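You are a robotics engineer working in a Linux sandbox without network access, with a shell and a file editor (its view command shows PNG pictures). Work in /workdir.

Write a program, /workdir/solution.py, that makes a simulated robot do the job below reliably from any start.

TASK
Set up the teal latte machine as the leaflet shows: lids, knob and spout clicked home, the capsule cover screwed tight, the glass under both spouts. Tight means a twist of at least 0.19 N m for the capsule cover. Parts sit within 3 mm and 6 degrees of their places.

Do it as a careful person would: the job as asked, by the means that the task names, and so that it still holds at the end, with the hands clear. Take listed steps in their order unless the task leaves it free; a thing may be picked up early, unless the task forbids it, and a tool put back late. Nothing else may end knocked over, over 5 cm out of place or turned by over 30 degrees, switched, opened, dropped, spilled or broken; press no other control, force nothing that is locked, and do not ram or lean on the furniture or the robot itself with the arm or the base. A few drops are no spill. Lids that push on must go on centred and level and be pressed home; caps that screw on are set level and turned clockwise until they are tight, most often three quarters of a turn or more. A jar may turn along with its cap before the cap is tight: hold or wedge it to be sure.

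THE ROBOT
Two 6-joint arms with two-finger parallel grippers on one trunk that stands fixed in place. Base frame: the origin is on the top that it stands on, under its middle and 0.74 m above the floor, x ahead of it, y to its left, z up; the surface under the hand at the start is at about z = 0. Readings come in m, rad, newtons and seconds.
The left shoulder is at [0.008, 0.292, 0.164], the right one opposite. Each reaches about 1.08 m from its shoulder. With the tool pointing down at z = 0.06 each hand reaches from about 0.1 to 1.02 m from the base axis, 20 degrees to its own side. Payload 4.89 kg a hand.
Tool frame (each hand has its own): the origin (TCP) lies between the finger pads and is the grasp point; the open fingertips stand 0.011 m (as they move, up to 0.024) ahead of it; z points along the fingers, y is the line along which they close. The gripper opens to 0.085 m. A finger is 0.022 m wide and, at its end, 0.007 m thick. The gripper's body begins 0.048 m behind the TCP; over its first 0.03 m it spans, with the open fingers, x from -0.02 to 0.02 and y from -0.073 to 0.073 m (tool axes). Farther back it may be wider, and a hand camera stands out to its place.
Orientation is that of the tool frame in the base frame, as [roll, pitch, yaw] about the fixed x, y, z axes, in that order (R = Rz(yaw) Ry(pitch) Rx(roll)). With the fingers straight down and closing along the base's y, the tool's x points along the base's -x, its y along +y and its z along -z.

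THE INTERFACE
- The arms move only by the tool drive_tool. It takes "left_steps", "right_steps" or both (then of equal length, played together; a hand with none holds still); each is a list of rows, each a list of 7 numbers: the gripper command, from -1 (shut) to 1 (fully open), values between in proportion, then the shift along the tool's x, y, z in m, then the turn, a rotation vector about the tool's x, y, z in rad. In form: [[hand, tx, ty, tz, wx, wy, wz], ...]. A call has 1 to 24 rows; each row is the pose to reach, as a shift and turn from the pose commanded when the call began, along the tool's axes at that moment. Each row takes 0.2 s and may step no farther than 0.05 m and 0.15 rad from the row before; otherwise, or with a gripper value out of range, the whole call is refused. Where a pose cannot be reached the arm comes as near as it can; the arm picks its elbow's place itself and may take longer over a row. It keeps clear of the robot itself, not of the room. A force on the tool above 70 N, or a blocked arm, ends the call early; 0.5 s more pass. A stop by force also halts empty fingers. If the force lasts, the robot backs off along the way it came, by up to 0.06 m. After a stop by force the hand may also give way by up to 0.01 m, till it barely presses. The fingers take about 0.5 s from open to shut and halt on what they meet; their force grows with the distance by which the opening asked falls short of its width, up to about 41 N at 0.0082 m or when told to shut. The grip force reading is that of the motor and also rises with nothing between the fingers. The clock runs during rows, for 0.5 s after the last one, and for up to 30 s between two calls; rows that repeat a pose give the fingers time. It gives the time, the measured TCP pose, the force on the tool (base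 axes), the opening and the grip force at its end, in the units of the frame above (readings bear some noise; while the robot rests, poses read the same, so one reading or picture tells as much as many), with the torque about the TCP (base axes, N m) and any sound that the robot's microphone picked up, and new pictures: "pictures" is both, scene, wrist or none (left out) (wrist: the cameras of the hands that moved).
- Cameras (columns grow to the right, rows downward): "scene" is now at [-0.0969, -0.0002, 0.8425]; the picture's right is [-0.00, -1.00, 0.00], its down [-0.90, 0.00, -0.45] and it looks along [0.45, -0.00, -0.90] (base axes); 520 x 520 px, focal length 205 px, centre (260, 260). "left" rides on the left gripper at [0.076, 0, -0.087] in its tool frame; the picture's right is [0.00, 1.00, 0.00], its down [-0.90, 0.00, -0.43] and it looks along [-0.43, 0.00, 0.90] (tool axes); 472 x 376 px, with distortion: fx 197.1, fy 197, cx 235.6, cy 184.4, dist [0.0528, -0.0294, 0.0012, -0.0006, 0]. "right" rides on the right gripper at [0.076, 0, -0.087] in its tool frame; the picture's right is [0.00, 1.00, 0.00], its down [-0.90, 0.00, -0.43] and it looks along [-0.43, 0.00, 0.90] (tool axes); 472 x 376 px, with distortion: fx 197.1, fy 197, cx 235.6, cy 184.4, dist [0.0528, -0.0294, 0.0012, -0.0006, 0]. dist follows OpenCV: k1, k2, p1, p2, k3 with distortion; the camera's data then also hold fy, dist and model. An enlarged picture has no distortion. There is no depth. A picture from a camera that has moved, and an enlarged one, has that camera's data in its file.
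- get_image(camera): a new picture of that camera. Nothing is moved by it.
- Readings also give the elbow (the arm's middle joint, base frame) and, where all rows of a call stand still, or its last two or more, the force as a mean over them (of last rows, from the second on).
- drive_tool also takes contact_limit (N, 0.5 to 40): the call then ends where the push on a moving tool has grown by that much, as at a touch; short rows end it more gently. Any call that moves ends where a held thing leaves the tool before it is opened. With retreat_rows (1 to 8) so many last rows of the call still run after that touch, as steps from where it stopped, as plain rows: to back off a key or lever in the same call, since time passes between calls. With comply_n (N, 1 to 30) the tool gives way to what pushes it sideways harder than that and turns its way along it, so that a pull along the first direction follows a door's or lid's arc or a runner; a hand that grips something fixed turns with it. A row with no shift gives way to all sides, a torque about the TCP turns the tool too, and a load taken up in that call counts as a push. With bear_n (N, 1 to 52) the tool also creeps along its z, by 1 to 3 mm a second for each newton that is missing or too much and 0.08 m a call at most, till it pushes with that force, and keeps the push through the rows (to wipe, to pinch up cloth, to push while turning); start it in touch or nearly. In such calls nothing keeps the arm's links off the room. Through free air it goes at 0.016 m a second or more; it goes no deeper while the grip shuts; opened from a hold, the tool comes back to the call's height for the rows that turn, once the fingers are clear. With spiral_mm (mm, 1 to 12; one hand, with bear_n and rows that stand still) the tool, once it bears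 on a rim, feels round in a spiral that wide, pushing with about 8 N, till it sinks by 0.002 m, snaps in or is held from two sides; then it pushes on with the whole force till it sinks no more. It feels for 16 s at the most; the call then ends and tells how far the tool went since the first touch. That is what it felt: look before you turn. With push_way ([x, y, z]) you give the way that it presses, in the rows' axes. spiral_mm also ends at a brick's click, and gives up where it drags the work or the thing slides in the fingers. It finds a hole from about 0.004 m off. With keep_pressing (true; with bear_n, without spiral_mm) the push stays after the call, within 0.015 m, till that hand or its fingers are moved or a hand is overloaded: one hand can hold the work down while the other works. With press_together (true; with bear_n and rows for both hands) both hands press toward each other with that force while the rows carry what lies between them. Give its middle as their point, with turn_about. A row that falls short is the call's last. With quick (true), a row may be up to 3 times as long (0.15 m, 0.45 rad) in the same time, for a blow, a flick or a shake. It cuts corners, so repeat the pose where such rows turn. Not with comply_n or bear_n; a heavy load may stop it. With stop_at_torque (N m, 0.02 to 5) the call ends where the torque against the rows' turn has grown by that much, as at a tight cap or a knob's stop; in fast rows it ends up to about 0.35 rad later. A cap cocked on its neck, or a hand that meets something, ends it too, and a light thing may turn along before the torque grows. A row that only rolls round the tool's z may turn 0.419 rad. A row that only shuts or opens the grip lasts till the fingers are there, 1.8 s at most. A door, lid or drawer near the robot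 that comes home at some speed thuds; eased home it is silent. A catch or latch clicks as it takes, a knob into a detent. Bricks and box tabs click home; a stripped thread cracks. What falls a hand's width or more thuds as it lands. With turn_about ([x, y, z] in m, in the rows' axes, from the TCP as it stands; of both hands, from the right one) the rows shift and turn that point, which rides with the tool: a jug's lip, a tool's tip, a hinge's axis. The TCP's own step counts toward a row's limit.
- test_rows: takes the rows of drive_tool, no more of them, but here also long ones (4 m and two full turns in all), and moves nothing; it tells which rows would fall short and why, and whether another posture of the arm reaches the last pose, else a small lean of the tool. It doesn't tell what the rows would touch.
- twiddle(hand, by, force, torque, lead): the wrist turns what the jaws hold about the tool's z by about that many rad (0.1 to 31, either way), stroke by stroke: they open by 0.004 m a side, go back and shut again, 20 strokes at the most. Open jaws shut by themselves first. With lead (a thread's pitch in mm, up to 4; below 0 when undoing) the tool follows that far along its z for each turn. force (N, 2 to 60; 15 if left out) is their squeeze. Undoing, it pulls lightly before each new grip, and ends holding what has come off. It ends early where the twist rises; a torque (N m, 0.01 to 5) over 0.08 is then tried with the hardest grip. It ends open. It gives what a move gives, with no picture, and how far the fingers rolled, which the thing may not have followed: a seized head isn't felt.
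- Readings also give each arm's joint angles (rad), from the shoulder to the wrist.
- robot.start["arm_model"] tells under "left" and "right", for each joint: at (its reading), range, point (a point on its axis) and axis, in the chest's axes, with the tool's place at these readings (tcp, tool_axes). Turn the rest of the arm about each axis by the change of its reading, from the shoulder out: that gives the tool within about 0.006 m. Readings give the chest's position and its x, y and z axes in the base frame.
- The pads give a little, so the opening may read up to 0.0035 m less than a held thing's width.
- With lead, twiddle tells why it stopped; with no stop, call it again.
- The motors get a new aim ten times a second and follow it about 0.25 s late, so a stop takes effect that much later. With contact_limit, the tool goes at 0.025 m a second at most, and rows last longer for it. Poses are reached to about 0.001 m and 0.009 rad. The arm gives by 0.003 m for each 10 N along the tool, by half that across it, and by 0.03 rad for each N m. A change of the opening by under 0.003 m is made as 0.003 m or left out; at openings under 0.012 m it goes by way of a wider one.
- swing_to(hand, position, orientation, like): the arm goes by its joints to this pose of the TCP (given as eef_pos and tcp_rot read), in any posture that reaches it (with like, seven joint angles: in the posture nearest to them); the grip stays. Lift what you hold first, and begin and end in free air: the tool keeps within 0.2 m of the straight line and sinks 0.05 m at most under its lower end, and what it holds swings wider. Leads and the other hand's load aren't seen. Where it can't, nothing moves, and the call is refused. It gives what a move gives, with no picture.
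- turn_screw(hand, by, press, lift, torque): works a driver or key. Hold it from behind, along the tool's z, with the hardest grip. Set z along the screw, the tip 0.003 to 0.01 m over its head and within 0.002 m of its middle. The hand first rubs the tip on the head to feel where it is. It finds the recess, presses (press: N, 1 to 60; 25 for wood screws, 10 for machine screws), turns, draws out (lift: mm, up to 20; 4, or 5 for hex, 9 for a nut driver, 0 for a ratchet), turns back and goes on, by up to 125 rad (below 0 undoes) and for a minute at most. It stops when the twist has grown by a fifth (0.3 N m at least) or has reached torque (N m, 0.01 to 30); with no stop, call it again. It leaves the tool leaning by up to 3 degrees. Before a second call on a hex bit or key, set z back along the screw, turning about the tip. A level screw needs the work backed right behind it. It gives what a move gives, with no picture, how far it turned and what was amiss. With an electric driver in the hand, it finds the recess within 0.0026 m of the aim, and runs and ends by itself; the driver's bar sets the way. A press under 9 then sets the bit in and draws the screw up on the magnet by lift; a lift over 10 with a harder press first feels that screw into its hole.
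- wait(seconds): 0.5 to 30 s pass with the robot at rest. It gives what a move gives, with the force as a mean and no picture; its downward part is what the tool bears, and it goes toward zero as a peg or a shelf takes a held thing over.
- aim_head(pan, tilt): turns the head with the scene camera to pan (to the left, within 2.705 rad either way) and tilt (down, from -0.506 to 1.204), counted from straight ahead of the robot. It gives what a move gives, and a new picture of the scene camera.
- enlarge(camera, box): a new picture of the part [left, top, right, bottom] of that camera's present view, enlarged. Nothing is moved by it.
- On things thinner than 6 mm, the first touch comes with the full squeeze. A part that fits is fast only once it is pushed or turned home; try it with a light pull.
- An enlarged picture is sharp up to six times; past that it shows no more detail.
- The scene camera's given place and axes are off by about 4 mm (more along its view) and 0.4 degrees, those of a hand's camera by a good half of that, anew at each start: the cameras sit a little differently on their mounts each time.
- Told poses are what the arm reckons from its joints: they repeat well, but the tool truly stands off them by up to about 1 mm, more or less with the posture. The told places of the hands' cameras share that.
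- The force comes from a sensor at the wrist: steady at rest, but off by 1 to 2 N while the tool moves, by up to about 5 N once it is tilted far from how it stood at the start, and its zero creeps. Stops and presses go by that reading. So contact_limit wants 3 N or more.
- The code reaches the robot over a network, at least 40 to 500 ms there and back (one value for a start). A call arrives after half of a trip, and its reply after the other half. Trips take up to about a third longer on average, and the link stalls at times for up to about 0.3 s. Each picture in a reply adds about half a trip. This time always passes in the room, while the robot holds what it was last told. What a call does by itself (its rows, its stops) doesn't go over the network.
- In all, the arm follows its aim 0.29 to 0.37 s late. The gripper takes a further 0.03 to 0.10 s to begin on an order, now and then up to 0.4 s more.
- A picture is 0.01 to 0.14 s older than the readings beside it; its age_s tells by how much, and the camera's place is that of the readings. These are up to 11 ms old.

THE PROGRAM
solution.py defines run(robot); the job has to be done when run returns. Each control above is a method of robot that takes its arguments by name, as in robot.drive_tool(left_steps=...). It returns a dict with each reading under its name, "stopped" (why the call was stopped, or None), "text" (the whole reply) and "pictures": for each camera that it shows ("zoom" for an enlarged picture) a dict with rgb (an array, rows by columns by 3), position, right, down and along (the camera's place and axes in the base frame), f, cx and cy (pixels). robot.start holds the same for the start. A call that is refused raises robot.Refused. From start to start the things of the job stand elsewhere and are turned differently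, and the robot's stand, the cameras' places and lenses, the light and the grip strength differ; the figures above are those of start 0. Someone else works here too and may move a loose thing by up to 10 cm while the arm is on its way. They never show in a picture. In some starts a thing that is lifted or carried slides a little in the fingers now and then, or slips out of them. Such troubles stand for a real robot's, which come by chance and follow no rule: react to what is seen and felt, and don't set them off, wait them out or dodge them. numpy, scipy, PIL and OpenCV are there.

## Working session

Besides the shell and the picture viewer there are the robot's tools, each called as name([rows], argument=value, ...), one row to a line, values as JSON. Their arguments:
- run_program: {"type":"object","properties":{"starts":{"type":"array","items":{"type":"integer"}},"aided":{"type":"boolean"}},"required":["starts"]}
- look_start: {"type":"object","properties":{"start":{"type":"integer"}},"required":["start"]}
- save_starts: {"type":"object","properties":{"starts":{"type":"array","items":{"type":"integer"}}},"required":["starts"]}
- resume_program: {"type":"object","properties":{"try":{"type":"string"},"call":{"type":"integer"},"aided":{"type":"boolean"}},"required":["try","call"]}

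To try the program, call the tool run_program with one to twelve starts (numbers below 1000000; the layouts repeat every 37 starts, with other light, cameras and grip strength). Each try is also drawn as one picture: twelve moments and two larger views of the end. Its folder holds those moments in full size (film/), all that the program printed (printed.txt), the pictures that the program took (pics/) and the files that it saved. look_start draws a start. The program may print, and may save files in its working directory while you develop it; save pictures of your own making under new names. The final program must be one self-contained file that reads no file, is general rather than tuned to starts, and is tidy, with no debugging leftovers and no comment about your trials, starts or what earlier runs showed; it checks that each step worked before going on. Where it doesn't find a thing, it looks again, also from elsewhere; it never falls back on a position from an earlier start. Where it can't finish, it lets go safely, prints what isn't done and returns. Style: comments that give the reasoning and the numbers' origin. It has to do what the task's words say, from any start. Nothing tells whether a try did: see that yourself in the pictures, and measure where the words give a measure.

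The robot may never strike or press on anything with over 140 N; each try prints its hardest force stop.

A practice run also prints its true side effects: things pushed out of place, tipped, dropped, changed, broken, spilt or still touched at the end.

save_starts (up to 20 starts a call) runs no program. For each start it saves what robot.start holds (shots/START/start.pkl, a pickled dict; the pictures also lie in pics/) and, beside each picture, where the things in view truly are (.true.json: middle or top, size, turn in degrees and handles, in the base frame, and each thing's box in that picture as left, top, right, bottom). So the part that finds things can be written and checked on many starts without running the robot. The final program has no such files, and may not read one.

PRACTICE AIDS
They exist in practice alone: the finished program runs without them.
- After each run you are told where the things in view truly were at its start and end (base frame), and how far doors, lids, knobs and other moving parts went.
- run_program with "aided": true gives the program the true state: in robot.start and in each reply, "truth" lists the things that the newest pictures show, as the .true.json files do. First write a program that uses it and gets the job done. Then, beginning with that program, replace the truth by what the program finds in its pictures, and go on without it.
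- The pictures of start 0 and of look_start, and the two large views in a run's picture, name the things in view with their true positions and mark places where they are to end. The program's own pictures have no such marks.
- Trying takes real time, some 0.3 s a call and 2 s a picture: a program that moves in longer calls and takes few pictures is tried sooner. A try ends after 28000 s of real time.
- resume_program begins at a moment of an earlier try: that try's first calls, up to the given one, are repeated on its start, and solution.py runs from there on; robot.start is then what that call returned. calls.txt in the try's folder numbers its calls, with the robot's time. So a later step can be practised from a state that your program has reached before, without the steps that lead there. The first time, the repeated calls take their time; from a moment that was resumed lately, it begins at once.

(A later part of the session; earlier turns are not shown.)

run_program(starts=[230,232,225,231,233,229], aided=true)

```text
start 230: the program ran to its end; ended at 522 s after 321 calls; force stops 0; side effects: none; picture: runs/020_start230/film.png
truly, at the start (base frame, m): teal latte machine middle [0.306, -0.015, 0.092], turned -88.0 degrees; small drip tray middle [0.204, 0.197, 0.012], turned -115.0 degrees; drip grid middle [0.402, 0.263, 0.007], turned -13.0 degrees; tall water tank middle [0.308, 0.213, 0.07], turned -75.0 degrees; purple coffee capsule middle [0.171, 0.033, 0.013], turned 124.0 degrees; short milk container middle [0.064, -0.163, 0.048], turned -138.0 degrees; suction tube middle [0.213, -0.319, 0.069], turned -84.0 degrees; latte glass middle [0.164, 0.296, 0.038], turned 147.0 degrees; water tank lid middle [0.388, 0.396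, 0.013], turned -138.0 degrees; capsule cover middle [0.065, 0.089, 0.023], turned -151.0 degrees; frothing lid middle [0.32, -0.34, 0.015], turned -113.0 degrees; froth knob middle [0.429, -0.283, 0.011], turned 117.0 degrees; milk spout middle [0.206, -0.247, 0.038], turned -84.0 degrees; leaflet middle [0.519, -0.027, 0.233], turned -89.0 degrees; letter d middle [0.343, -0.496, 0.038], turned -90.0 degrees; letter e middle [0.343, -0.542, 0.038], turned -90.0 degrees
truly, at the end (base frame, m): teal latte machine middle [0.306, -0.015, 0.092], turned -88.0 degrees; small drip tray middle [0.204, 0.197, 0.012], turned -115.0 degrees; drip grid middle [0.402, 0.263, 0.007], turned -13.0 degrees; tall water tank middle [0.308, 0.213, 0.07], turned -75.0 degrees; purple coffee capsule middle [0.171, 0.033, 0.013], turned 124.0 degrees; short milk container middle [0.264, -0.112, 0.06], turned 91.0 degrees; latte glass middle [0.164, 0.296, 0.038], turned 147.0 degrees; water tank lid middle [0.388, 0.396, 0.013], turned -138.0 degrees; capsule cover middle [0.065, 0.089, 0.023], turned -151.0 degrees; frothing lid middle [0.264, -0.112, 0.116], turned -89.0 degrees; froth knob middle [0.268, -0.126, 0.142], turned -138.0 degrees; milk spout middle [0.253, -0.062, 0.134], turned -96.0 degrees; leaflet middle [0.519, -0.027, 0.233], turned -89.0 degrees; letter d middle [0.343, -0.496, 0.038], turned -90.0 degrees; letter h middle [0.287, -0.496, 0.038], turned -90.0 degrees; drying block middle [0.209, -0.273, 0.018], turned -84.0 degrees
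#320 Not fitted: []
off: 8
calls 321 time 522 cpu 66

start 232: the program ran to its end; ended at 816 s after 343 calls; force stops 0; side effects: none; picture: runs/020_start232/film.png
truly, at the start (base frame, m): teal latte machine middle [0.351, -0.01, 0.092], turned -91.0 degrees; small drip tray middle [0.37, 0.405, 0.012], turned -63.0 degrees; drip grid middle [0.172, 0.292, 0.007], turned -68.0 degrees; tall water tank middle [0.41, 0.256, 0.07], turned -180.0 degrees; purple coffee capsule middle [0.188, 0.162, 0.013], turned -131.0 degrees; short milk container middle [0.125, -0.08, 0.048], turned 163.0 degrees; suction tube middle [0.204, -0.31, 0.069], turned -121.0 degrees; latte glass middle [0.152, 0.076, 0.038], turned 179.0 degrees; water tank lid middle [0.519, 0.377, 0.013], turned -40.0 degrees; capsule cover middle [0.296, 0.288, 0.023], turned -116.0 degrees; frothing lid middle [0.387, -0.345, 0.015], turned -177.0 degrees; froth knob middle [0.198, -0.17, 0.011], turned -64.0 degrees; milk spout middle [0.241, -0.248, 0.038], turned -121.0 degrees; leaflet middle [0.574, -0.02, 0.233], turned -90.0 degrees; letter d middle [0.393, -0.496, 0.038], turned -90.0 degrees
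truly, at the end (base frame, m): teal latte machine middle [0.351, -0.01, 0.092], turned -91.0 degrees; small drip tray middle [0.37, 0.405, 0.012], turned -63.0 degrees; drip grid middle [0.172, 0.292, 0.007], turned -68.0 degrees; tall water tank middle [0.41, 0.256, 0.07], turned -180.0 degrees; purple coffee capsule middle [0.188, 0.162, 0.013], turned -131.0 degrees; short milk container middle [0.217, -0.087, 0.052], turned 160.0 degrees; suction tube middle [0.204, -0.31, 0.069], turned -121.0 degrees; latte glass middle [0.152, 0.076, 0.038], turned 179.0 degrees; water tank lid middle [0.519, 0.377, 0.013], turned -40.0 degrees; capsule cover middle [0.296, 0.288, 0.023], turned -116.0 degrees; frothing lid middle [0.387, -0.345, 0.015], turned -177.0 degrees; froth knob middle [0.198, -0.17, 0.011], turned -64.0 degrees; milk spout middle [0.241, -0.248, 0.038], turned -121.0 degrees; leaflet middle [0.574, -0.02, 0.233], turned -90.0 degrees; letter d middle [0.393, -0.496, 0.038], turned -90.0 degrees; letter h middle [0.337, -0.496, 0.038], turned -90.0 degrees
#61 Trouble: the milk container has slipped out of the fingers.
#90 Trouble: the milk container has slipped out of the fingers.
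#170 Trouble: the milk container is nowhere to be seen.
#249 Trouble: the milk container is nowhere to be seen.
#341 Trouble: the milk container is nowhere to be seen.
#341 Giving up: the milk container could not be fitted.
#342 Not fitted: ['milk container', 'frothing lid', 'suction tube', 'froth knob', 'milk spout']
off: 12
calls 343 time 815 cpu 224

start 225: the program ran to its end; ended at 494 s after 321 calls; force stops 0; side effects: none; picture: runs/020_start225/film.png
truly, at the start (base frame, m): teal latte machine middle [0.373, 0.084, 0.092], turned -93.0 degrees; small drip tray middle [0.455, 0.301, 0.012], turned -48.0 degrees; drip grid middle [0.201, 0.177, 0.007], turned -137.0 degrees; tall water tank middle [0.545, 0.469, 0.07], turned 26.0 degrees; purple coffee capsule middle [0.085, 0.22, 0.013], turned 44.0 degrees; short milk container middle [0.518, -0.206, 0.048], turned -8.0 degrees; suction tube middle [0.259, -0.203, 0.069], turned -120.0 degrees; latte glass middle [0.378, 0.516, 0.038], turned -31.0 degrees; water tank lid middle [0.365, 0.409, 0.013], turned -94.0 degrees; capsule cover middle [0.313, 0.308, 0.023], turned 151.0 degrees; frothing lid middle [0.386, -0.233, 0.015], turned 95.0 degrees; froth knob middle [0.402, -0.15, 0.011], turned -21.0 degrees; milk spout middle [0.295, -0.141, 0.038], turned -120.0 degrees; leaflet middle [0.624, 0.08, 0.233], turned -90.0 degrees; drying block middle [0.282, -0.163, 0.018], turned -120.0 degrees; letter d middle [0.443, -0.396, 0.038], turned -90.0 degrees
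truly, at the end (base frame, m): teal latte machine middle [0.373, 0.084, 0.092], turned -93.0 degrees; small drip tray middle [0.455, 0.301, 0.012], turned -48.0 degrees; drip grid middle [0.201, 0.177, 0.007], turned -137.0 degrees; tall water tank middle [0.545, 0.469, 0.07], turned 26.0 degrees; purple coffee capsule middle [0.085, 0.22, 0.013], turned 44.0 degrees; short milk container middle [0.323, -0.008, 0.06], turned -93.0 degrees; suction tube middle [0.326, -0.022, 0.083], turned -93.0 degrees; latte glass middle [0.378, 0.516, 0.038], turned -31.0 degrees; water tank lid middle [0.365, 0.409, 0.013], turned -94.0 degrees; capsule cover middle [0.313, 0.308, 0.023], turned 151.0 degrees; frothing lid middle [0.323, -0.008, 0.116], turned -93.0 degrees; froth knob middle [0.326, -0.022, 0.142], turned 7.0 degrees; milk spout middle [0.313, 0.043, 0.134], turned -93.0 degrees; leaflet middle [0.624, 0.08, 0.233], turned -90.0 degrees; letter d middle [0.443, -0.396, 0.038], turned -90.0 degrees; letter h middle [0.387, -0.396, 0.038], turned -90.0 degrees
#256 Trouble: the milk spout has slipped out of the fingers.
#320 Not fitted: []
off: 7
calls 321 time 494 cpu 69

start 231: the program ran to its end; ended at 548 s after 339 calls; force stops 0; side effects: none; picture: runs/020_start231/film.png
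truly, at the start (base frame, m): teal latte machine middle [0.421, -0.066, 0.092], turned -90.0 degrees; small drip tray middle [0.142, 0.161, 0.012], turned -168.0 degrees; drip grid middle [0.252, -0.002, 0.007], turned -113.0 degrees; tall water tank middle [0.398, 0.177, 0.07], turned -93.0 degrees; purple coffee capsule middle [0.259, -0.126, 0.013], turned 157.0 degrees; short milk container middle [0.49, -0.362, 0.048], turned -57.0 degrees; suction tube middle [0.24, -0.307, 0.069], turned -106.0 degrees; latte glass middle [0.309, 0.164, 0.038], turned -48.0 degrees; water tank lid middle [0.533, 0.257, 0.013], turned 139.0 degrees; capsule cover middle [0.119, -0.108, 0.023], turned 82.0 degrees; frothing lid middle [0.354, -0.293, 0.015], turned 88.0 degrees; froth knob middle [0.141, -0.011, 0.011], turned -64.0 degrees; milk spout middle [0.26, -0.238, 0.038], turned -106.0 degrees; leaflet middle [0.624, -0.07, 0.233], turned -90.0 degrees; letter d middle [0.443, -0.546, 0.038], turned -90.0 degrees; letter e middle [0.443, -0.592, 0.038], turned -90.0 degrees
truly, at the end (base frame, m): teal latte machine middle [0.421, -0.066, 0.092], turned -90.0 degrees; small drip tray middle [0.142, 0.161, 0.012], turned -168.0 degrees; drip grid middle [0.252, -0.002, 0.007], turned -113.0 degrees; tall water tank middle [0.398, 0.177, 0.07], turned -93.0 degrees; purple coffee capsule middle [0.259, -0.126, 0.013], turned 157.0 degrees; short milk container middle [0.376, -0.161, 0.06], turned -91.0 degrees; latte glass middle [0.309, 0.164, 0.038], turned -48.0 degrees; water tank lid middle [0.533, 0.257, 0.013], turned 139.0 degrees; capsule cover middle [0.119, -0.108, 0.023], turned 82.0 degrees; frothing lid middle [0.376, -0.161, 0.116], turned -91.0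 degrees; froth knob middle [0.38, -0.175, 0.142], turned 6.0 degrees; milk spout middle [0.364, -0.11, 0.134], turned -90.0 degrees; leaflet middle [0.624, -0.07, 0.233], turned -90.0 degrees; drying block middle [0.253, -0.262, 0.018], turned -106.0 degrees; letter d middle [0.443, -0.546, 0.038], turned -90.0 degrees; letter h middle [0.387, -0.546, 0.038], turned -90.0 degrees
#245 Trouble: the milk spout has slipped out of the fingers.
#338 Not fitted: []
off: 7
calls 339 time 548 cpu 79

start 233: the program ran to its end; ended at 465 s after 300 calls; force stops 0; side effects: none; picture: runs/020_start233/film.png
truly, at the start (base frame, m): teal latte machine middle [0.406, 0.102, 0.092], turned -87.0 degrees; small drip tray middle [0.428, 0.465, 0.012], turned 33.0 degrees; tall water tank middle [0.346, 0.341, 0.07], turned 44.0 degrees; purple coffee capsule middle [0.218, 0.012, 0.013], turned -8.0 degrees; short milk container middle [0.443, -0.108, 0.048], turned -90.0 degrees; suction tube middle [0.328, -0.203, 0.069], turned -81.0 degrees; latte glass middle [0.526, 0.413, 0.038], turned -59.0 degrees; capsule cover middle [0.263, 0.125, 0.023], turned -19.0 degrees; frothing lid middle [0.45, -0.252, 0.015], turned -29.0 degrees; froth knob middle [0.165, -0.026, 0.011], turned 173.0 degrees; milk spout middle [0.317, -0.132, 0.038], turned -81.0 degrees; letter d middle [0.443, -0.396, 0.038], turned -90.0 degrees; leaflet middle [0.624, 0.08, 0.233], turned -90.0 degrees; letter e middle [0.443, -0.442, 0.038], turned -90.0 degrees; letter h middle [0.387, -0.396, 0.038], turned -90.0 degrees; letter f middle [0.443, -0.488, 0.038], turned -90.0 degrees
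truly, at the end (base frame, m): teal latte machine middle [0.406, 0.102, 0.092], turned -87.0 degrees; small drip tray middle [0.428, 0.465, 0.012], turned 33.0 degrees; drip grid middle [0.159, 0.298, 0.007], turned -148.0 degrees; tall water tank middle [0.346, 0.341, 0.07], turned 44.0 degrees; purple coffee capsule middle [0.218, 0.012, 0.013], turned -8.0 degrees; short milk container middle [0.366, 0.005, 0.06], turned -87.0 degrees; latte glass middle [0.526, 0.413, 0.038], turned -59.0 degrees; water tank lid middle [0.265, 0.479, 0.013], turned 116.0 degrees; capsule cover middle [0.263, 0.125, 0.023], turned -19.0 degrees; frothing lid middle [0.366, 0.005, 0.116], turned -87.0 degrees; froth knob middle [0.371, -0.009, 0.142], turned 160.0 degrees; milk spout middle [0.351, 0.054, 0.134], turned -88.0 degrees; leaflet middle [0.624, 0.08, 0.233], turned -90.0 degrees; drying block middle [0.321, -0.157, 0.018], turned -81.0 degrees
#245 Trouble: the milk spout has slipped out of the fingers.
#299 Not fitted: []
off: 7
calls 300 time 465 cpu 71

start 229: the program ran to its end; ended at 535 s after 315 calls; force stops 0; side effects: none; picture: runs/020_start229/film.png
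truly, at the start (base frame, m): teal latte machine middle [0.385, 0.027, 0.092], turned -90.0 degrees; small drip tray middle [0.171, 0.298, 0.012], turned 87.0 degrees; drip grid middle [0.119, -0.094, 0.007], turned 123.0 degrees; tall water tank middle [0.512, 0.283, 0.07], turned -120.0 degrees; purple coffee capsule middle [0.438, -0.175, 0.013], turned 145.0 degrees; short milk container middle [0.307, -0.35, 0.048], turned 97.0 degrees; suction tube middle [0.271, -0.246, 0.069], turned -89.0 degrees; latte glass middle [0.371, 0.255, 0.038], turned 26.0 degrees; water tank lid middle [0.177, 0.109, 0.013], turned 177.0 degrees; capsule cover middle [0.21, 0.005, 0.023], turned -43.0 degrees; frothing lid middle [0.469, -0.316, 0.015], turned 134.0 degrees; froth knob middle [0.174, -0.201, 0.011], turned 72.0 degrees; milk spout middle [0.27, -0.173, 0.038], turned -89.0 degrees; leaflet middle [0.623, -0.024, 0.233], turned -88.0 degrees; letter d middle [0.443, -0.496, 0.038], turned -90.0 degrees; drying block middle [0.271, -0.199, 0.018], turned -89.0 degrees
truly, at the end (base frame, m): teal latte machine middle [0.385, 0.028, 0.092], turned -90.0 degrees; small drip tray middle [0.171, 0.298, 0.012], turned 87.0 degrees; drip grid middle [0.119, -0.094, 0.007], turned 123.0 degrees; tall water tank middle [0.512, 0.283, 0.07], turned -120.0 degrees; purple coffee capsule middle [0.438, -0.175, 0.013], turned 145.0 degrees; short milk container middle [0.341, -0.067, 0.06], turned 90.0 degrees; suction tube middle [0.345, -0.081, 0.083], turned -52.0 degrees; latte glass middle [0.371, 0.255, 0.038], turned 26.0 degrees; water tank lid middle [0.177, 0.109, 0.013], turned 177.0 degrees; capsule cover middle [0.21, 0.005, 0.023], turned -43.0 degrees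; frothing lid middle [0.341, -0.067, 0.116], turned -90.0 degrees; froth knob middle [0.345, -0.081, 0.142], turned 81.0 degrees; milk spout middle [0.327, -0.017, 0.134], turned -88.0 degrees; leaflet middle [0.623, -0.024, 0.233], turned -88.0 degrees; letter d middle [0.443, -0.496, 0.038], turned -90.0 degrees; letter h middle [0.387, -0.496, 0.038], turned -90.0 degrees
#248 Trouble: the milk spout has slipped out of the fingers.
#314 Not fitted: []
off: 7
calls 315 time 534 cpu 74
```

```bash
cd /workdir && ls && wc -l src/* && tail -60 runs/020_start230/trace.txt
```

```text
data
dev
pics
runs
shots
solution.py
src
start0
tools
    89 src/a_geom.py
   162 src/b_shape.py
   291 src/c_kit.py
   255 src/d_view.py
   218 src/e_find.py
   231 src/f_arm.py
   261 src/g_cell.py
   280 src/h_plan.py
   195 src/i_look.py
   381 src/j_job.py
  2363 total
    #275 t=440 drive_tool left p=[251.  -85.3 157.5] F=[-3.5  0.1 17. ] M=[0.02 0.16 0.01] w=16.1 ff=39.9 heard: snap
    #276 t=442 drive_tool left p=[250.9 -85.2 157.6] F=[-1.1 -1.9  4.6] M=[-0.08  0.07  0.01] w=16.1 ff=40.6 
#278 t=446 == finish left milk spout 
#279 t=446 == go_and_see left milk spout  
    #281 check milk spout met 0.92 moved [ 1.7  -1.   -0.28] [ 3.59 -1.85 -6.14] vs truth [ 2.03 -0.64  1.34] 1.3
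    #281 check milk spout met 0.91 moved [ 1.99 -0.29 -2.9 ] [ 3.46  1.83 -6.22] vs truth [ 2.32  0.07 -1.28] 1.3
#281 t=450 == straighten milk spout [right cost 3.4 tilt 0 w 16]
    #282 t=454 drive_tool left p=[443.6 286.2 380.4] F=[ 0.1 -0.3 -0.4] M=[0.04 0.   0.01] w=29.5 ff=0.1 
    #283 t=457 drive_tool right p=[251.5 -85.7 193. ] F=[ 0.2 -0.9  0.4] M=[0.16 0.04 0.02] w=85.0 ff=0.0 
    #284 t=459 drive_tool right p=[251.6 -85.7 193. ] F=[ 0.1 -0.9  0.5] M=[0.16 0.02 0.02] w=27.6 ff=0.1 
    #285 measure milk spout met 0.81 moved [-0.82  2.17  0.06] [-0.05  0.1  -0.18] vs truth [ 1.5   2.24 -1.22] 1.2
    #286 t=461 drive_tool right p=[249.9 -84.  194. ] F=[ 0.4 -0.7  0.8] M=[0.13 0.06 0.02] w=27.6 ff=0.0 
    #287 t=463 drive_tool right p=[249.3 -84.  156.8] F=[ 0.5 -0.1  0.6] M=[0.02 0.08 0.02] w=27.6 ff=0.0 
    #288 measure milk spout met 0.85 moved [0.09 0.76 0.04] [-0.17  0.16  0.01] vs truth [ 1.59  3.01 -1.18] 1.2
    #289 t=465 drive_tool right p=[250.5 -82.9 155.8] F=[-0.1  0.2  0.7] M=[-0.02 -0.01  0.02] w=27.6 ff=0.1 
    #290 t=466 drive_tool right p=[249.4 -83.1 157.5] F=[ 0.4 -0.1  0.6] M=[0.04 0.04 0.01] w=27.6 ff=0.0 
    #291 t=468 drive_tool right p=[250.4 -82.9 156.6] F=[-0.1 -0.3  0.6] M=[ 0.06 -0.02  0.03] w=27.6 ff=0.1 
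    #292 t=469 drive_tool right p=[249.6 -83.6 156.7] F=[ 0.5 -0.3  0.5] M=[0.06 0.08 0.02] w=27.6 ff=0.1 
    #293 t=470 drive_tool right p=[249.4 -83.6 156.7] F=[ 0.  -0.2  0.7] M=[0.05 0.28 0.02] w=16.4 ff=43.8 
    #294 t=471 drive_tool right p=[249.1 -83.5 156.3] F=[ 0.2 -0.8  0.8] M=[0.13 0.19 0.03] w=16.4 ff=43.2 stopped in row 3 (right hand): the torque grew by the amount asked; the commanded pose is now the measured one
    #295 t=473 drive_tool right p=[249.  -83.5 156.3] F=[ 0.6 -0.6  0.5] M=[0.1  0.09 0.02] w=29.5 ff=0.0 
    #296 t=475 drive_tool right p=[246.9 -85.1 206.1] F=[ 0.3 -0.1 -0.1] M=[0.04 0.05 0.01] w=29.5 ff=0.1 
#297 t=475 == go_and_see right milk spout  
    #300 check milk spout met 0.79 moved [ 0.72  2.66 -4.25] [ 2.37  2.64 -6.51] vs truth [ 1.05  3.02 -2.63] 1.0
    #300 check milk spout met 0.91 moved [-0.22 -0.94  0.01] [ 2.54 -1.85 -6.59] vs truth [ 0.11 -0.58  1.62] 0.9
#300 t=483 == straighten milk spout [right cost 3.4 tilt 0 w 16]
    #301 t=489 drive_tool right p=[250.5 -82.8 207.5] F=[-0.4 -0.2  0.9] M=[ 0.05 -0.04  0.01] w=29.5 ff=0.1 
    #302 t=491 drive_tool right p=[249.4 -83.6 197.2] F=[ 0.1 -0.6 -0.1] M=[0.11 0.02 0.01] w=29.5 ff=0.2 
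    #303 t=492 drive_tool right p=[249.4 -83.5 197.2] F=[ 0.2 -0.4  0.1] M=[0.09 0.03 0.01] w=29.5 ff=0.1 
    #304 measure milk spout met 0.75 moved [ 0.35 -0.82 -0.07] [-0.05  0.16 -0.02] vs truth [ 0.47 -1.4   1.56] 0.9
    #305 t=494 drive_tool right p=[249.3 -85.7 195.9] F=[ 0.  -0.6  0.1] M=[0.12 0.01 0.01] w=29.5 ff=0.0 
    #306 t=496 drive_tool right p=[249.5 -85.  159.5] F=[-0.3 -0.6  0.1] M=[ 0.09 -0.02  0.01] w=29.5 ff=0.1 
    #307 measure milk spout met 0.88 moved [ 0.07  3.17 -2.06] [-0.69  3.86 -0.29] vs truth [ 0.54  1.76 -0.5 ] 0.7
    #308 t=498 drive_tool right p=[249.7 -84.  157.5] F=[ 0.3 -0.4  0.5] M=[0.08 0.04 0.02] w=29.5 ff=0.0 
    #309 t=500 drive_tool right p=[249.5 -85.  157.3] F=[ 0.1 -0.4  0.6] M=[0.07 0.02 0.01] w=29.5 ff=0.0 
    #310 t=501 drive_tool right p=[249.7 -84.1 157.4] F=[ 0.1 -0.2  0.7] M=[0.05 0.01 0.  ] w=29.5 ff=0.0 
    #311 t=503 drive_tool right p=[250.3 -84.8 157.2] F=[ 0.3 -0.3  0.5] M=[0.05 0.06 0.01] w=29.5 ff=0.1 
    #312 t=504 drive_tool right p=[250.1 -84.8 157.1] F=[-0.5 -0.8  0.8] M=[0.11 0.15 0.02] w=16.4 ff=43.4 
    #313 t=505 drive_tool right p=[249.5 -84.8 157.2] F=[0.  0.2 0.2] M=[0.03 0.07 0.06] w=16.1 ff=42.6 stopped in row 4 (right hand): the torque grew by the amount asked; the commanded pose is now the measured one
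    #314 t=506 drive_tool right p=[249.4 -84.8 157.1] F=[0.1 0.2 0.3] M=[-0.01  0.01  0.02] w=29.5 ff=0.0 
    #315 t=509 drive_tool right p=[247.2 -86.5 207.3] F=[ 0.6 -0.5  0. ] M=[0.1  0.08 0.01] w=29.5 ff=0.2 
#316 t=509 == go_and_see right milk spout  
    #319 check milk spout met 0.78 moved [-2.3  -1.08  0.04] [-2.72  1.49 -8.11] vs truth [-1.96  0.28  1.65] -0.6
    #319 check milk spout met 0.93 moved [-1.92 -0.75 -4.13] [-1.37  3.06 -7.86] vs truth [-1.59  0.61 -2.52] -0.4
#319 t=517 == wind_up
#319 t=517 == back_off
#319 t=517 == back_off
>>> Not fitted: []
final drip tray [-218.43  -49.54   -8.  ] -27.0
final drip grid [-277.48  150.64  -26.  ] 75.0
final water tank [-136.79  -10.04  -13.  ] 13.0
final tank lid [-316.89   76.29 -147.  ] -50.0
final capsule [ -55.68 -158.44 -175.  ] 0.0
final capsule cover [-115.35 -262.42 -175.  ] 0.0
final milk container [ 0.48 -0.36 -1.  ] -1.0
final frothing lid [ 0.48 -0.36 -1.  ] -1.0
final suction tube [ 0.64  0.15 -1.  ] -0.0
final froth knob [ 0.61 -0.85 -1.  ] 0.0
final milk spout [-0.11  0.05 -1.  ] -8.0
final glass [-318.77  -85.06  -40.  ] 0.0
```

```bash
cd /workdir && cat runs/020_start232/trace.txt | cut -c1-260 | head -120; cat runs/020_start232/printed.txt
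```

```text
#0 t=0 == get_bearings
    #1 search 3 rests, 1 views, 5.9 s
        0.74 leaflet [571.24 -17.83   0.  ] lean 0 vs truth [-2.76  2.17  0.  ] 0.1
        0.74 leaflet [571.18 -17.83   0.  ] lean 0 vs truth [-2.82  2.17  0.  ] 0.1
        0.71 machine [349.45  -8.3    0.  ] lean 0 vs truth [-1.55  1.7   0.  ] 0.1
        0.45 leaflet [567.08 232.22   0.  ] lean 0 vs truth [ -6.92 252.22   0.  ] 0.1
        0.34 machine [359.62  -7.5    0.  ] lean 0 vs truth [8.62 2.5  0.  ] -179.9
        0.32 machine [483.5  -58.84   0.  ] lean 0 vs truth [132.5  -48.84   0.  ] 90.3
        0.30 machine [395.25  26.23   0.  ] lean 0 vs truth [44.25 36.23  0.  ] -90.1
#1 t=0 == tiles
    #7 search 13 rests, 6 views, 7.8 s
        0.74 capsule [184.34 162.49   0.  ] lean 0 vs truth [-3.66  0.49  0.  ] 0.0
        0.72 frothing lid [ 382.64 -341.12    0.  ] lean 0 vs truth [-4.36  3.88  0.  ] 0.1
        0.72 frothing lid [ 382.57 -341.05    0.  ] lean 0 vs truth [-4.43  3.95  0.  ] 0.2
        0.72 frothing lid [ 382.55 -341.06    0.  ] lean 0 vs truth [-4.45  3.94  0.  ] 0.1
        0.67 milk container [123.14 -78.15   0.  ] lean 0 vs truth [-1.86  1.85  0.  ] -0.4
        0.66 drying block [ 224.22 -267.06    0.  ] lean 0 vs truth [-3.73  3.08  0.  ] 0.2
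        0.65 froth knob [ 195.09 -166.56    0.  ] lean 0 vs truth [-2.91  3.44  0.  ] -0.0
        0.64 capsule cover [291.68 288.74   0.  ] lean 0 vs truth [-4.32  0.74  0.  ] 0.5
        0.64 tank lid [513.67 376.73   0.  ] lean 0 vs truth [-5.33 -0.27  0.  ] -0.1
        0.63 drip grid [168.02 292.61   0.  ] lean 0 vs truth [-3.98  0.61  0.  ] -0.7
        0.60 water tank [406.36 257.6    0.  ] lean 0 vs truth [-3.64  1.6   0.  ] 0.4
        0.58 drip tray [364.95 405.3    0.  ] lean 0 vs truth [-5.05  0.3   0.  ] -0.2
        0.55 tank lid [ 386.93 -348.42    0.  ] lean 0 vs truth [-132.07 -725.42    0.  ] 43.5
        0.53 glass [148.78  76.86   0.  ] lean 0 vs truth [-3.22  0.86  0.  ] -0.0
        0.53 drying block [ 201.18 -305.06    0.  ] lean 0 vs truth [-26.77 -34.91   0.  ] -179.7
        0.51 tank lid [162.84 291.41   0.  ] lean 0 vs truth [-356.16  -85.59    0.  ] 61.5
#7 t=0 == calibrate left
#7 t=0 == go_and_see left machine    
#10 t=21 == go_and_see left machine    
#12 t=25 == go_and_see left machine    
    mount [ 0.28  1.63 -2.71] [-0.12 -0.19  0.01] machine vs truth [-0.43 -0.14 -0.11] 0.2 leaflet vs truth [-2.76  2.17  0.  ] 0.1
#14 t=31 == calibrate right
#14 t=31 == go_and_see right machine    
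#17 t=40 == go_and_see right machine    
#19 t=44 == go_and_see right machine    
    mount [ 0.58 -1.07 -4.59] [-0.23  0.08 -0.12] machine vs truth [ 0.44 -1.03 -0.27] -0.0 leaflet vs truth [-2.76  2.17  0.  ] 0.1
    mount [-0.06  0.32 -6.4 ] [0.32 0.18 0.07] machine vs truth [ 0.44 -1.03 -0.27] -0.0 leaflet vs truth [-5.57 -0.98 -0.16] -0.1
#23 t=55 == go_and_see left capsule  
    #26 identify capsule -> 0.73 capsule [188.62 161.4    0.  ] lean 0 vs truth [ 0.62 -0.6   0.  ] -0.0
    #27 identify frothing lid -> 0.77 frothing lid [ 386.39 -345.77    0.  ] lean 0 vs truth [-0.61 -0.77  0.  ] 0.3
    #28 identify milk container -> 0.71 milk container [124.23 -82.52  -0.27] lean 0 vs truth [-0.77 -2.52 -0.27] 0.8
#28 t=63 == go_and_see right drying block  
    #32 identify drying block -> 0.59 drying block [ 226.89 -270.75    0.  ] lean 0 vs truth [-0.11 -0.75  0.  ] 0.1
#32 t=83 == go_and_see right suction tube  
    #34 identify suction tube -> 0.75 suction tube [ 203.18 -310.55    6.05] lean 0 vs truth [-0.82 -0.55  0.05] -0.0
#34 t=89 == go_and_see right milk spout  
    #36 identify milk spout -> 0.70 milk spout [ 227.52 -269.91   23.96] lean 3 vs truth [-0.73 -0.7  -0.31] -0.6
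    #37 identify froth knob -> 0.64 froth knob [ 198.08 -169.69    0.  ] lean 0 vs truth [0.08 0.31 0.  ] -0.0
    #38 identify capsule cover -> 0.74 capsule cover [294.58 287.42  -0.27] lean 0 vs truth [-1.42 -0.58 -0.27] -0.1
    #39 identify tank lid -> 0.77 tank lid [518.71 377.89  -0.27] lean 0 vs truth [-0.29  0.89 -0.27] 0.2
#39 t=95 == go_and_see left drip grid  
    #42 identify drip grid -> 0.80 drip grid [171.17 292.82  -0.27] lean 0 vs truth [-0.83  0.82 -0.27] -0.2
#42 t=112 == go_and_see left water tank  
    #44 identify water tank -> 0.77 water tank [410.06 256.37  -0.27] lean 0 vs truth [ 0.06  0.37 -0.27] 0.1
    #45 identify drip tray -> 0.60 drip tray [370.07 405.17  -0.27] lean 0 vs truth [ 0.07  0.17 -0.27] -0.5
#45 t=118 == go_and_see left glass  
    #47 identify glass -> 0.75 glass [151.85  76.39  -0.27] lean 0 vs truth [-0.15  0.39 -0.27] 0.0
#47 t=124 == take milk container [right cost 2.7 tilt 15 w 54]
    #52 measure milk container met 0.73 moved [ 1.09  3.11 -0.11] [-0.01 -0.07 -0.65] vs truth [ 0.32  0.58 -0.38] 0.1
    #55 measure milk container met 0.73 moved [ 0.31 -0.63  0.79] [-0.03 -0.04  0.52] vs truth [ 0.69 -0.07  0.52] 0.6
#61 t=151 == lose milk container 
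    #61 t=154 drive_tool right p=[130.6 -82.3 137.8] F=[-0.6 -0.5  0.3] M=[ 0.08 -0.08 -0.03] w=43.9 ff=0.2 stopped in row 8 (right hand): the held thing left the tool; the commanded pose is now the measured one
>>> Trouble: the milk container has slipped out of the fingers.
#61 t=154 == back_off
    #62 review left machine met 0.69 moved 0.4 
    #63 review scene capsule met 0.83 moved 0.3 
    #64 review right froth knob met 0.92 moved 1.8 
    #65 review left capsule cover met 0.93 moved 0.2 
    #66 review left tank lid met 0.90 moved 0.2 
    #67 review left water tank met 0.81 moved 0.6 
    #68 review left drip tray met 0.78 moved 0.1 
    #69 review right glass met 0.86 moved 1.4 
    #70 identify milk container -> 0.68 milk container [130.78 -80.48   0.  ] lean 0 vs truth [ 0.78 -0.48  0.  ] -0.4
#70 t=154 == take milk container [left cost 3.2 tilt -15 w 54]
    #75 measure milk container met 0.91 moved [-1.17  1.07 -0.38] [ 0.01 -0.1   0.2 ] vs truth [-0.39  0.6  -0.38] -0.2
    #78 measure milk container met 0.92 moved [-0.07 -0.04 -0.06] [ 0.   -0.08 -0.02] vs truth [-0.37  0.55 -0.06] -0.2
    #81 measure_load milk container met 0.88 moved [-0.34  0.15 -0.01] [-0.15 -0.19  0.18] vs truth [-1.59  1.58  0.75] 0.0
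    #82 review right machine met 0.64 moved 0.8 
    #83 review left capsule met 0.67 moved 2.4 
    #84 review right frothing lid met 0.97 moved 0.2 
    #85 review scene drying block met 0.74 moved 0.2 
    #86 review scene capsule cover met 0.73 moved 2.8 
    #87 review scene drip grid met 0.72 moved 1.2 
    #88 review scene drip tray met 0.66 moved 2.1 
    #89 review left glass met 0.90 moved 1.8 
#89 t=183 == hand_on milk container [left cost 3.2 tilt -15 w 54] 
#89 t=183 == put milk container [left cost 2.3 tilt -15 w 54]
#90 t=183 == lose milk container 
    #90 t=189 drive_tool left p=[134.8 -80.5 264.1] F=[-1.4  0.6  1.2] M=[-0.1  -0.21 -0.01] w=44.5 ff=0.1 heard: thud | stopped in row 6 (left hand): the held thing left the tool; the commanded pose is now the measured one
>>> Trouble: the milk container has slipped out of the fingers.
#90 t=189 == back_off
    #91 review right machine met 0.63 moved 0.9 
    #92 review left capsule met 0.72 moved 1.7 
    #93 review right frothing lid met 0.97 moved 0.2 
    #94 review scene capsule cover met 0.77 moved 2.8 
    #95 review left drip grid met 0.83 moved 2.0 
    #96 review scene water tank met 0.79 moved 2.8 
    #97 review scene drip tray met 0.67 moved 2.2 
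    #98 review left glass met 0.92 moved 1.1 
    #99 identify milk container -> 0.23 milk container [199.52 -79.79  37.5 ] lean 90 vs truth [-17.48   7.21  38.5 ] 0.3
#101 t=199 == tiles
    #107 search 6 rests, 7 views, 9.3 s
        0.40 milk container [508.99 279.99  37.5 ] lean 90 vs truth [291.99 366.99  38.5 ] 19.8
        0.39 milk container [ 194.09 -152.46   27.  ] lean 90 vs truth [-22.91 -65.46  28.  ] -1.6
        0.38 milk container [ 198.34 -154.71   27.  ] lean 90 vs truth [-18.66 -67.71  28.  ] -3.5
        0.38 milk container [411.7 324.5  27. ] lean 90 vs truth [194.7 411.5  28. ] 19.8
        0.37 milk container [ 281.24 -108.93   37.5 ] lean 90 vs truth [ 64.24 -21.93  38.5 ] 0.4
        0.37 milk container [ 275.1  -107.59   37.5 ] lean 90 vs truth [ 58.1  -20.59  38.5 ] -0.3
        0.37 milk container [ 275.03 -107.76   37.5 ] lean 90 vs truth [ 58.03 -20.76  38.5 ] -0.5
        0.37 milk container [482.87 348.05  37.5 ] lean 90 vs truth [265.87 435.05  38.5 ] -72.1
        0.37 milk container [ 275.04 -107.58   37.5 ] lean 90 vs truth [ 58.04 -20.58  38.5 ] -0.3
        0.37 milk container [480.51 347.43  37.5 ] lean 90 vs truth [263.51 434.43  38.5 ] -70.8
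        0.35 milk container [411.54 278.97  37.5 ] lean 90 vs truth [194.54 365.97  38.5 ] 20.6
        0.34 milk container [500.99 303.43  95.  ] lean 180 vs truth [283.99 390.43  96.  ] 19.9
        0.34 milk container [486.71 350.47  37.5 ] lean 90 vs truth [269.71 437.47  38.5 ] -66.6
        0.33 milk container [243.42 -23.56  27.  ] lean 90 vs truth [26.42 63.44 28.  ] -0.1
        0.33 milk container [439.98 286.72  37.5 ] lean 90 vs truth [222.98 373.72  38.5 ] 70.0
        0.33 milk container [485.64 353.88  27.  ] lean 90 vs truth [268.64 440.88  28.  ] 19.5
#107 t=199 == go_and_see right milk container  
#61 Trouble: the milk container has slipped out of the fingers.
#90 Trouble: the milk container has slipped out of the fingers.
#170 Trouble: the milk container is nowhere to be seen.
#249 Trouble: the milk container is nowhere to be seen.
#341 Trouble: the milk container is nowhere to be seen.
#341 Giving up: the milk container could not be fitted.
#342 Not fitted: ['milk container', 'frothing lid', 'suction tube', 'froth knob', 'milk spout']
off: 12
calls 343 time 815 cpu 224
```

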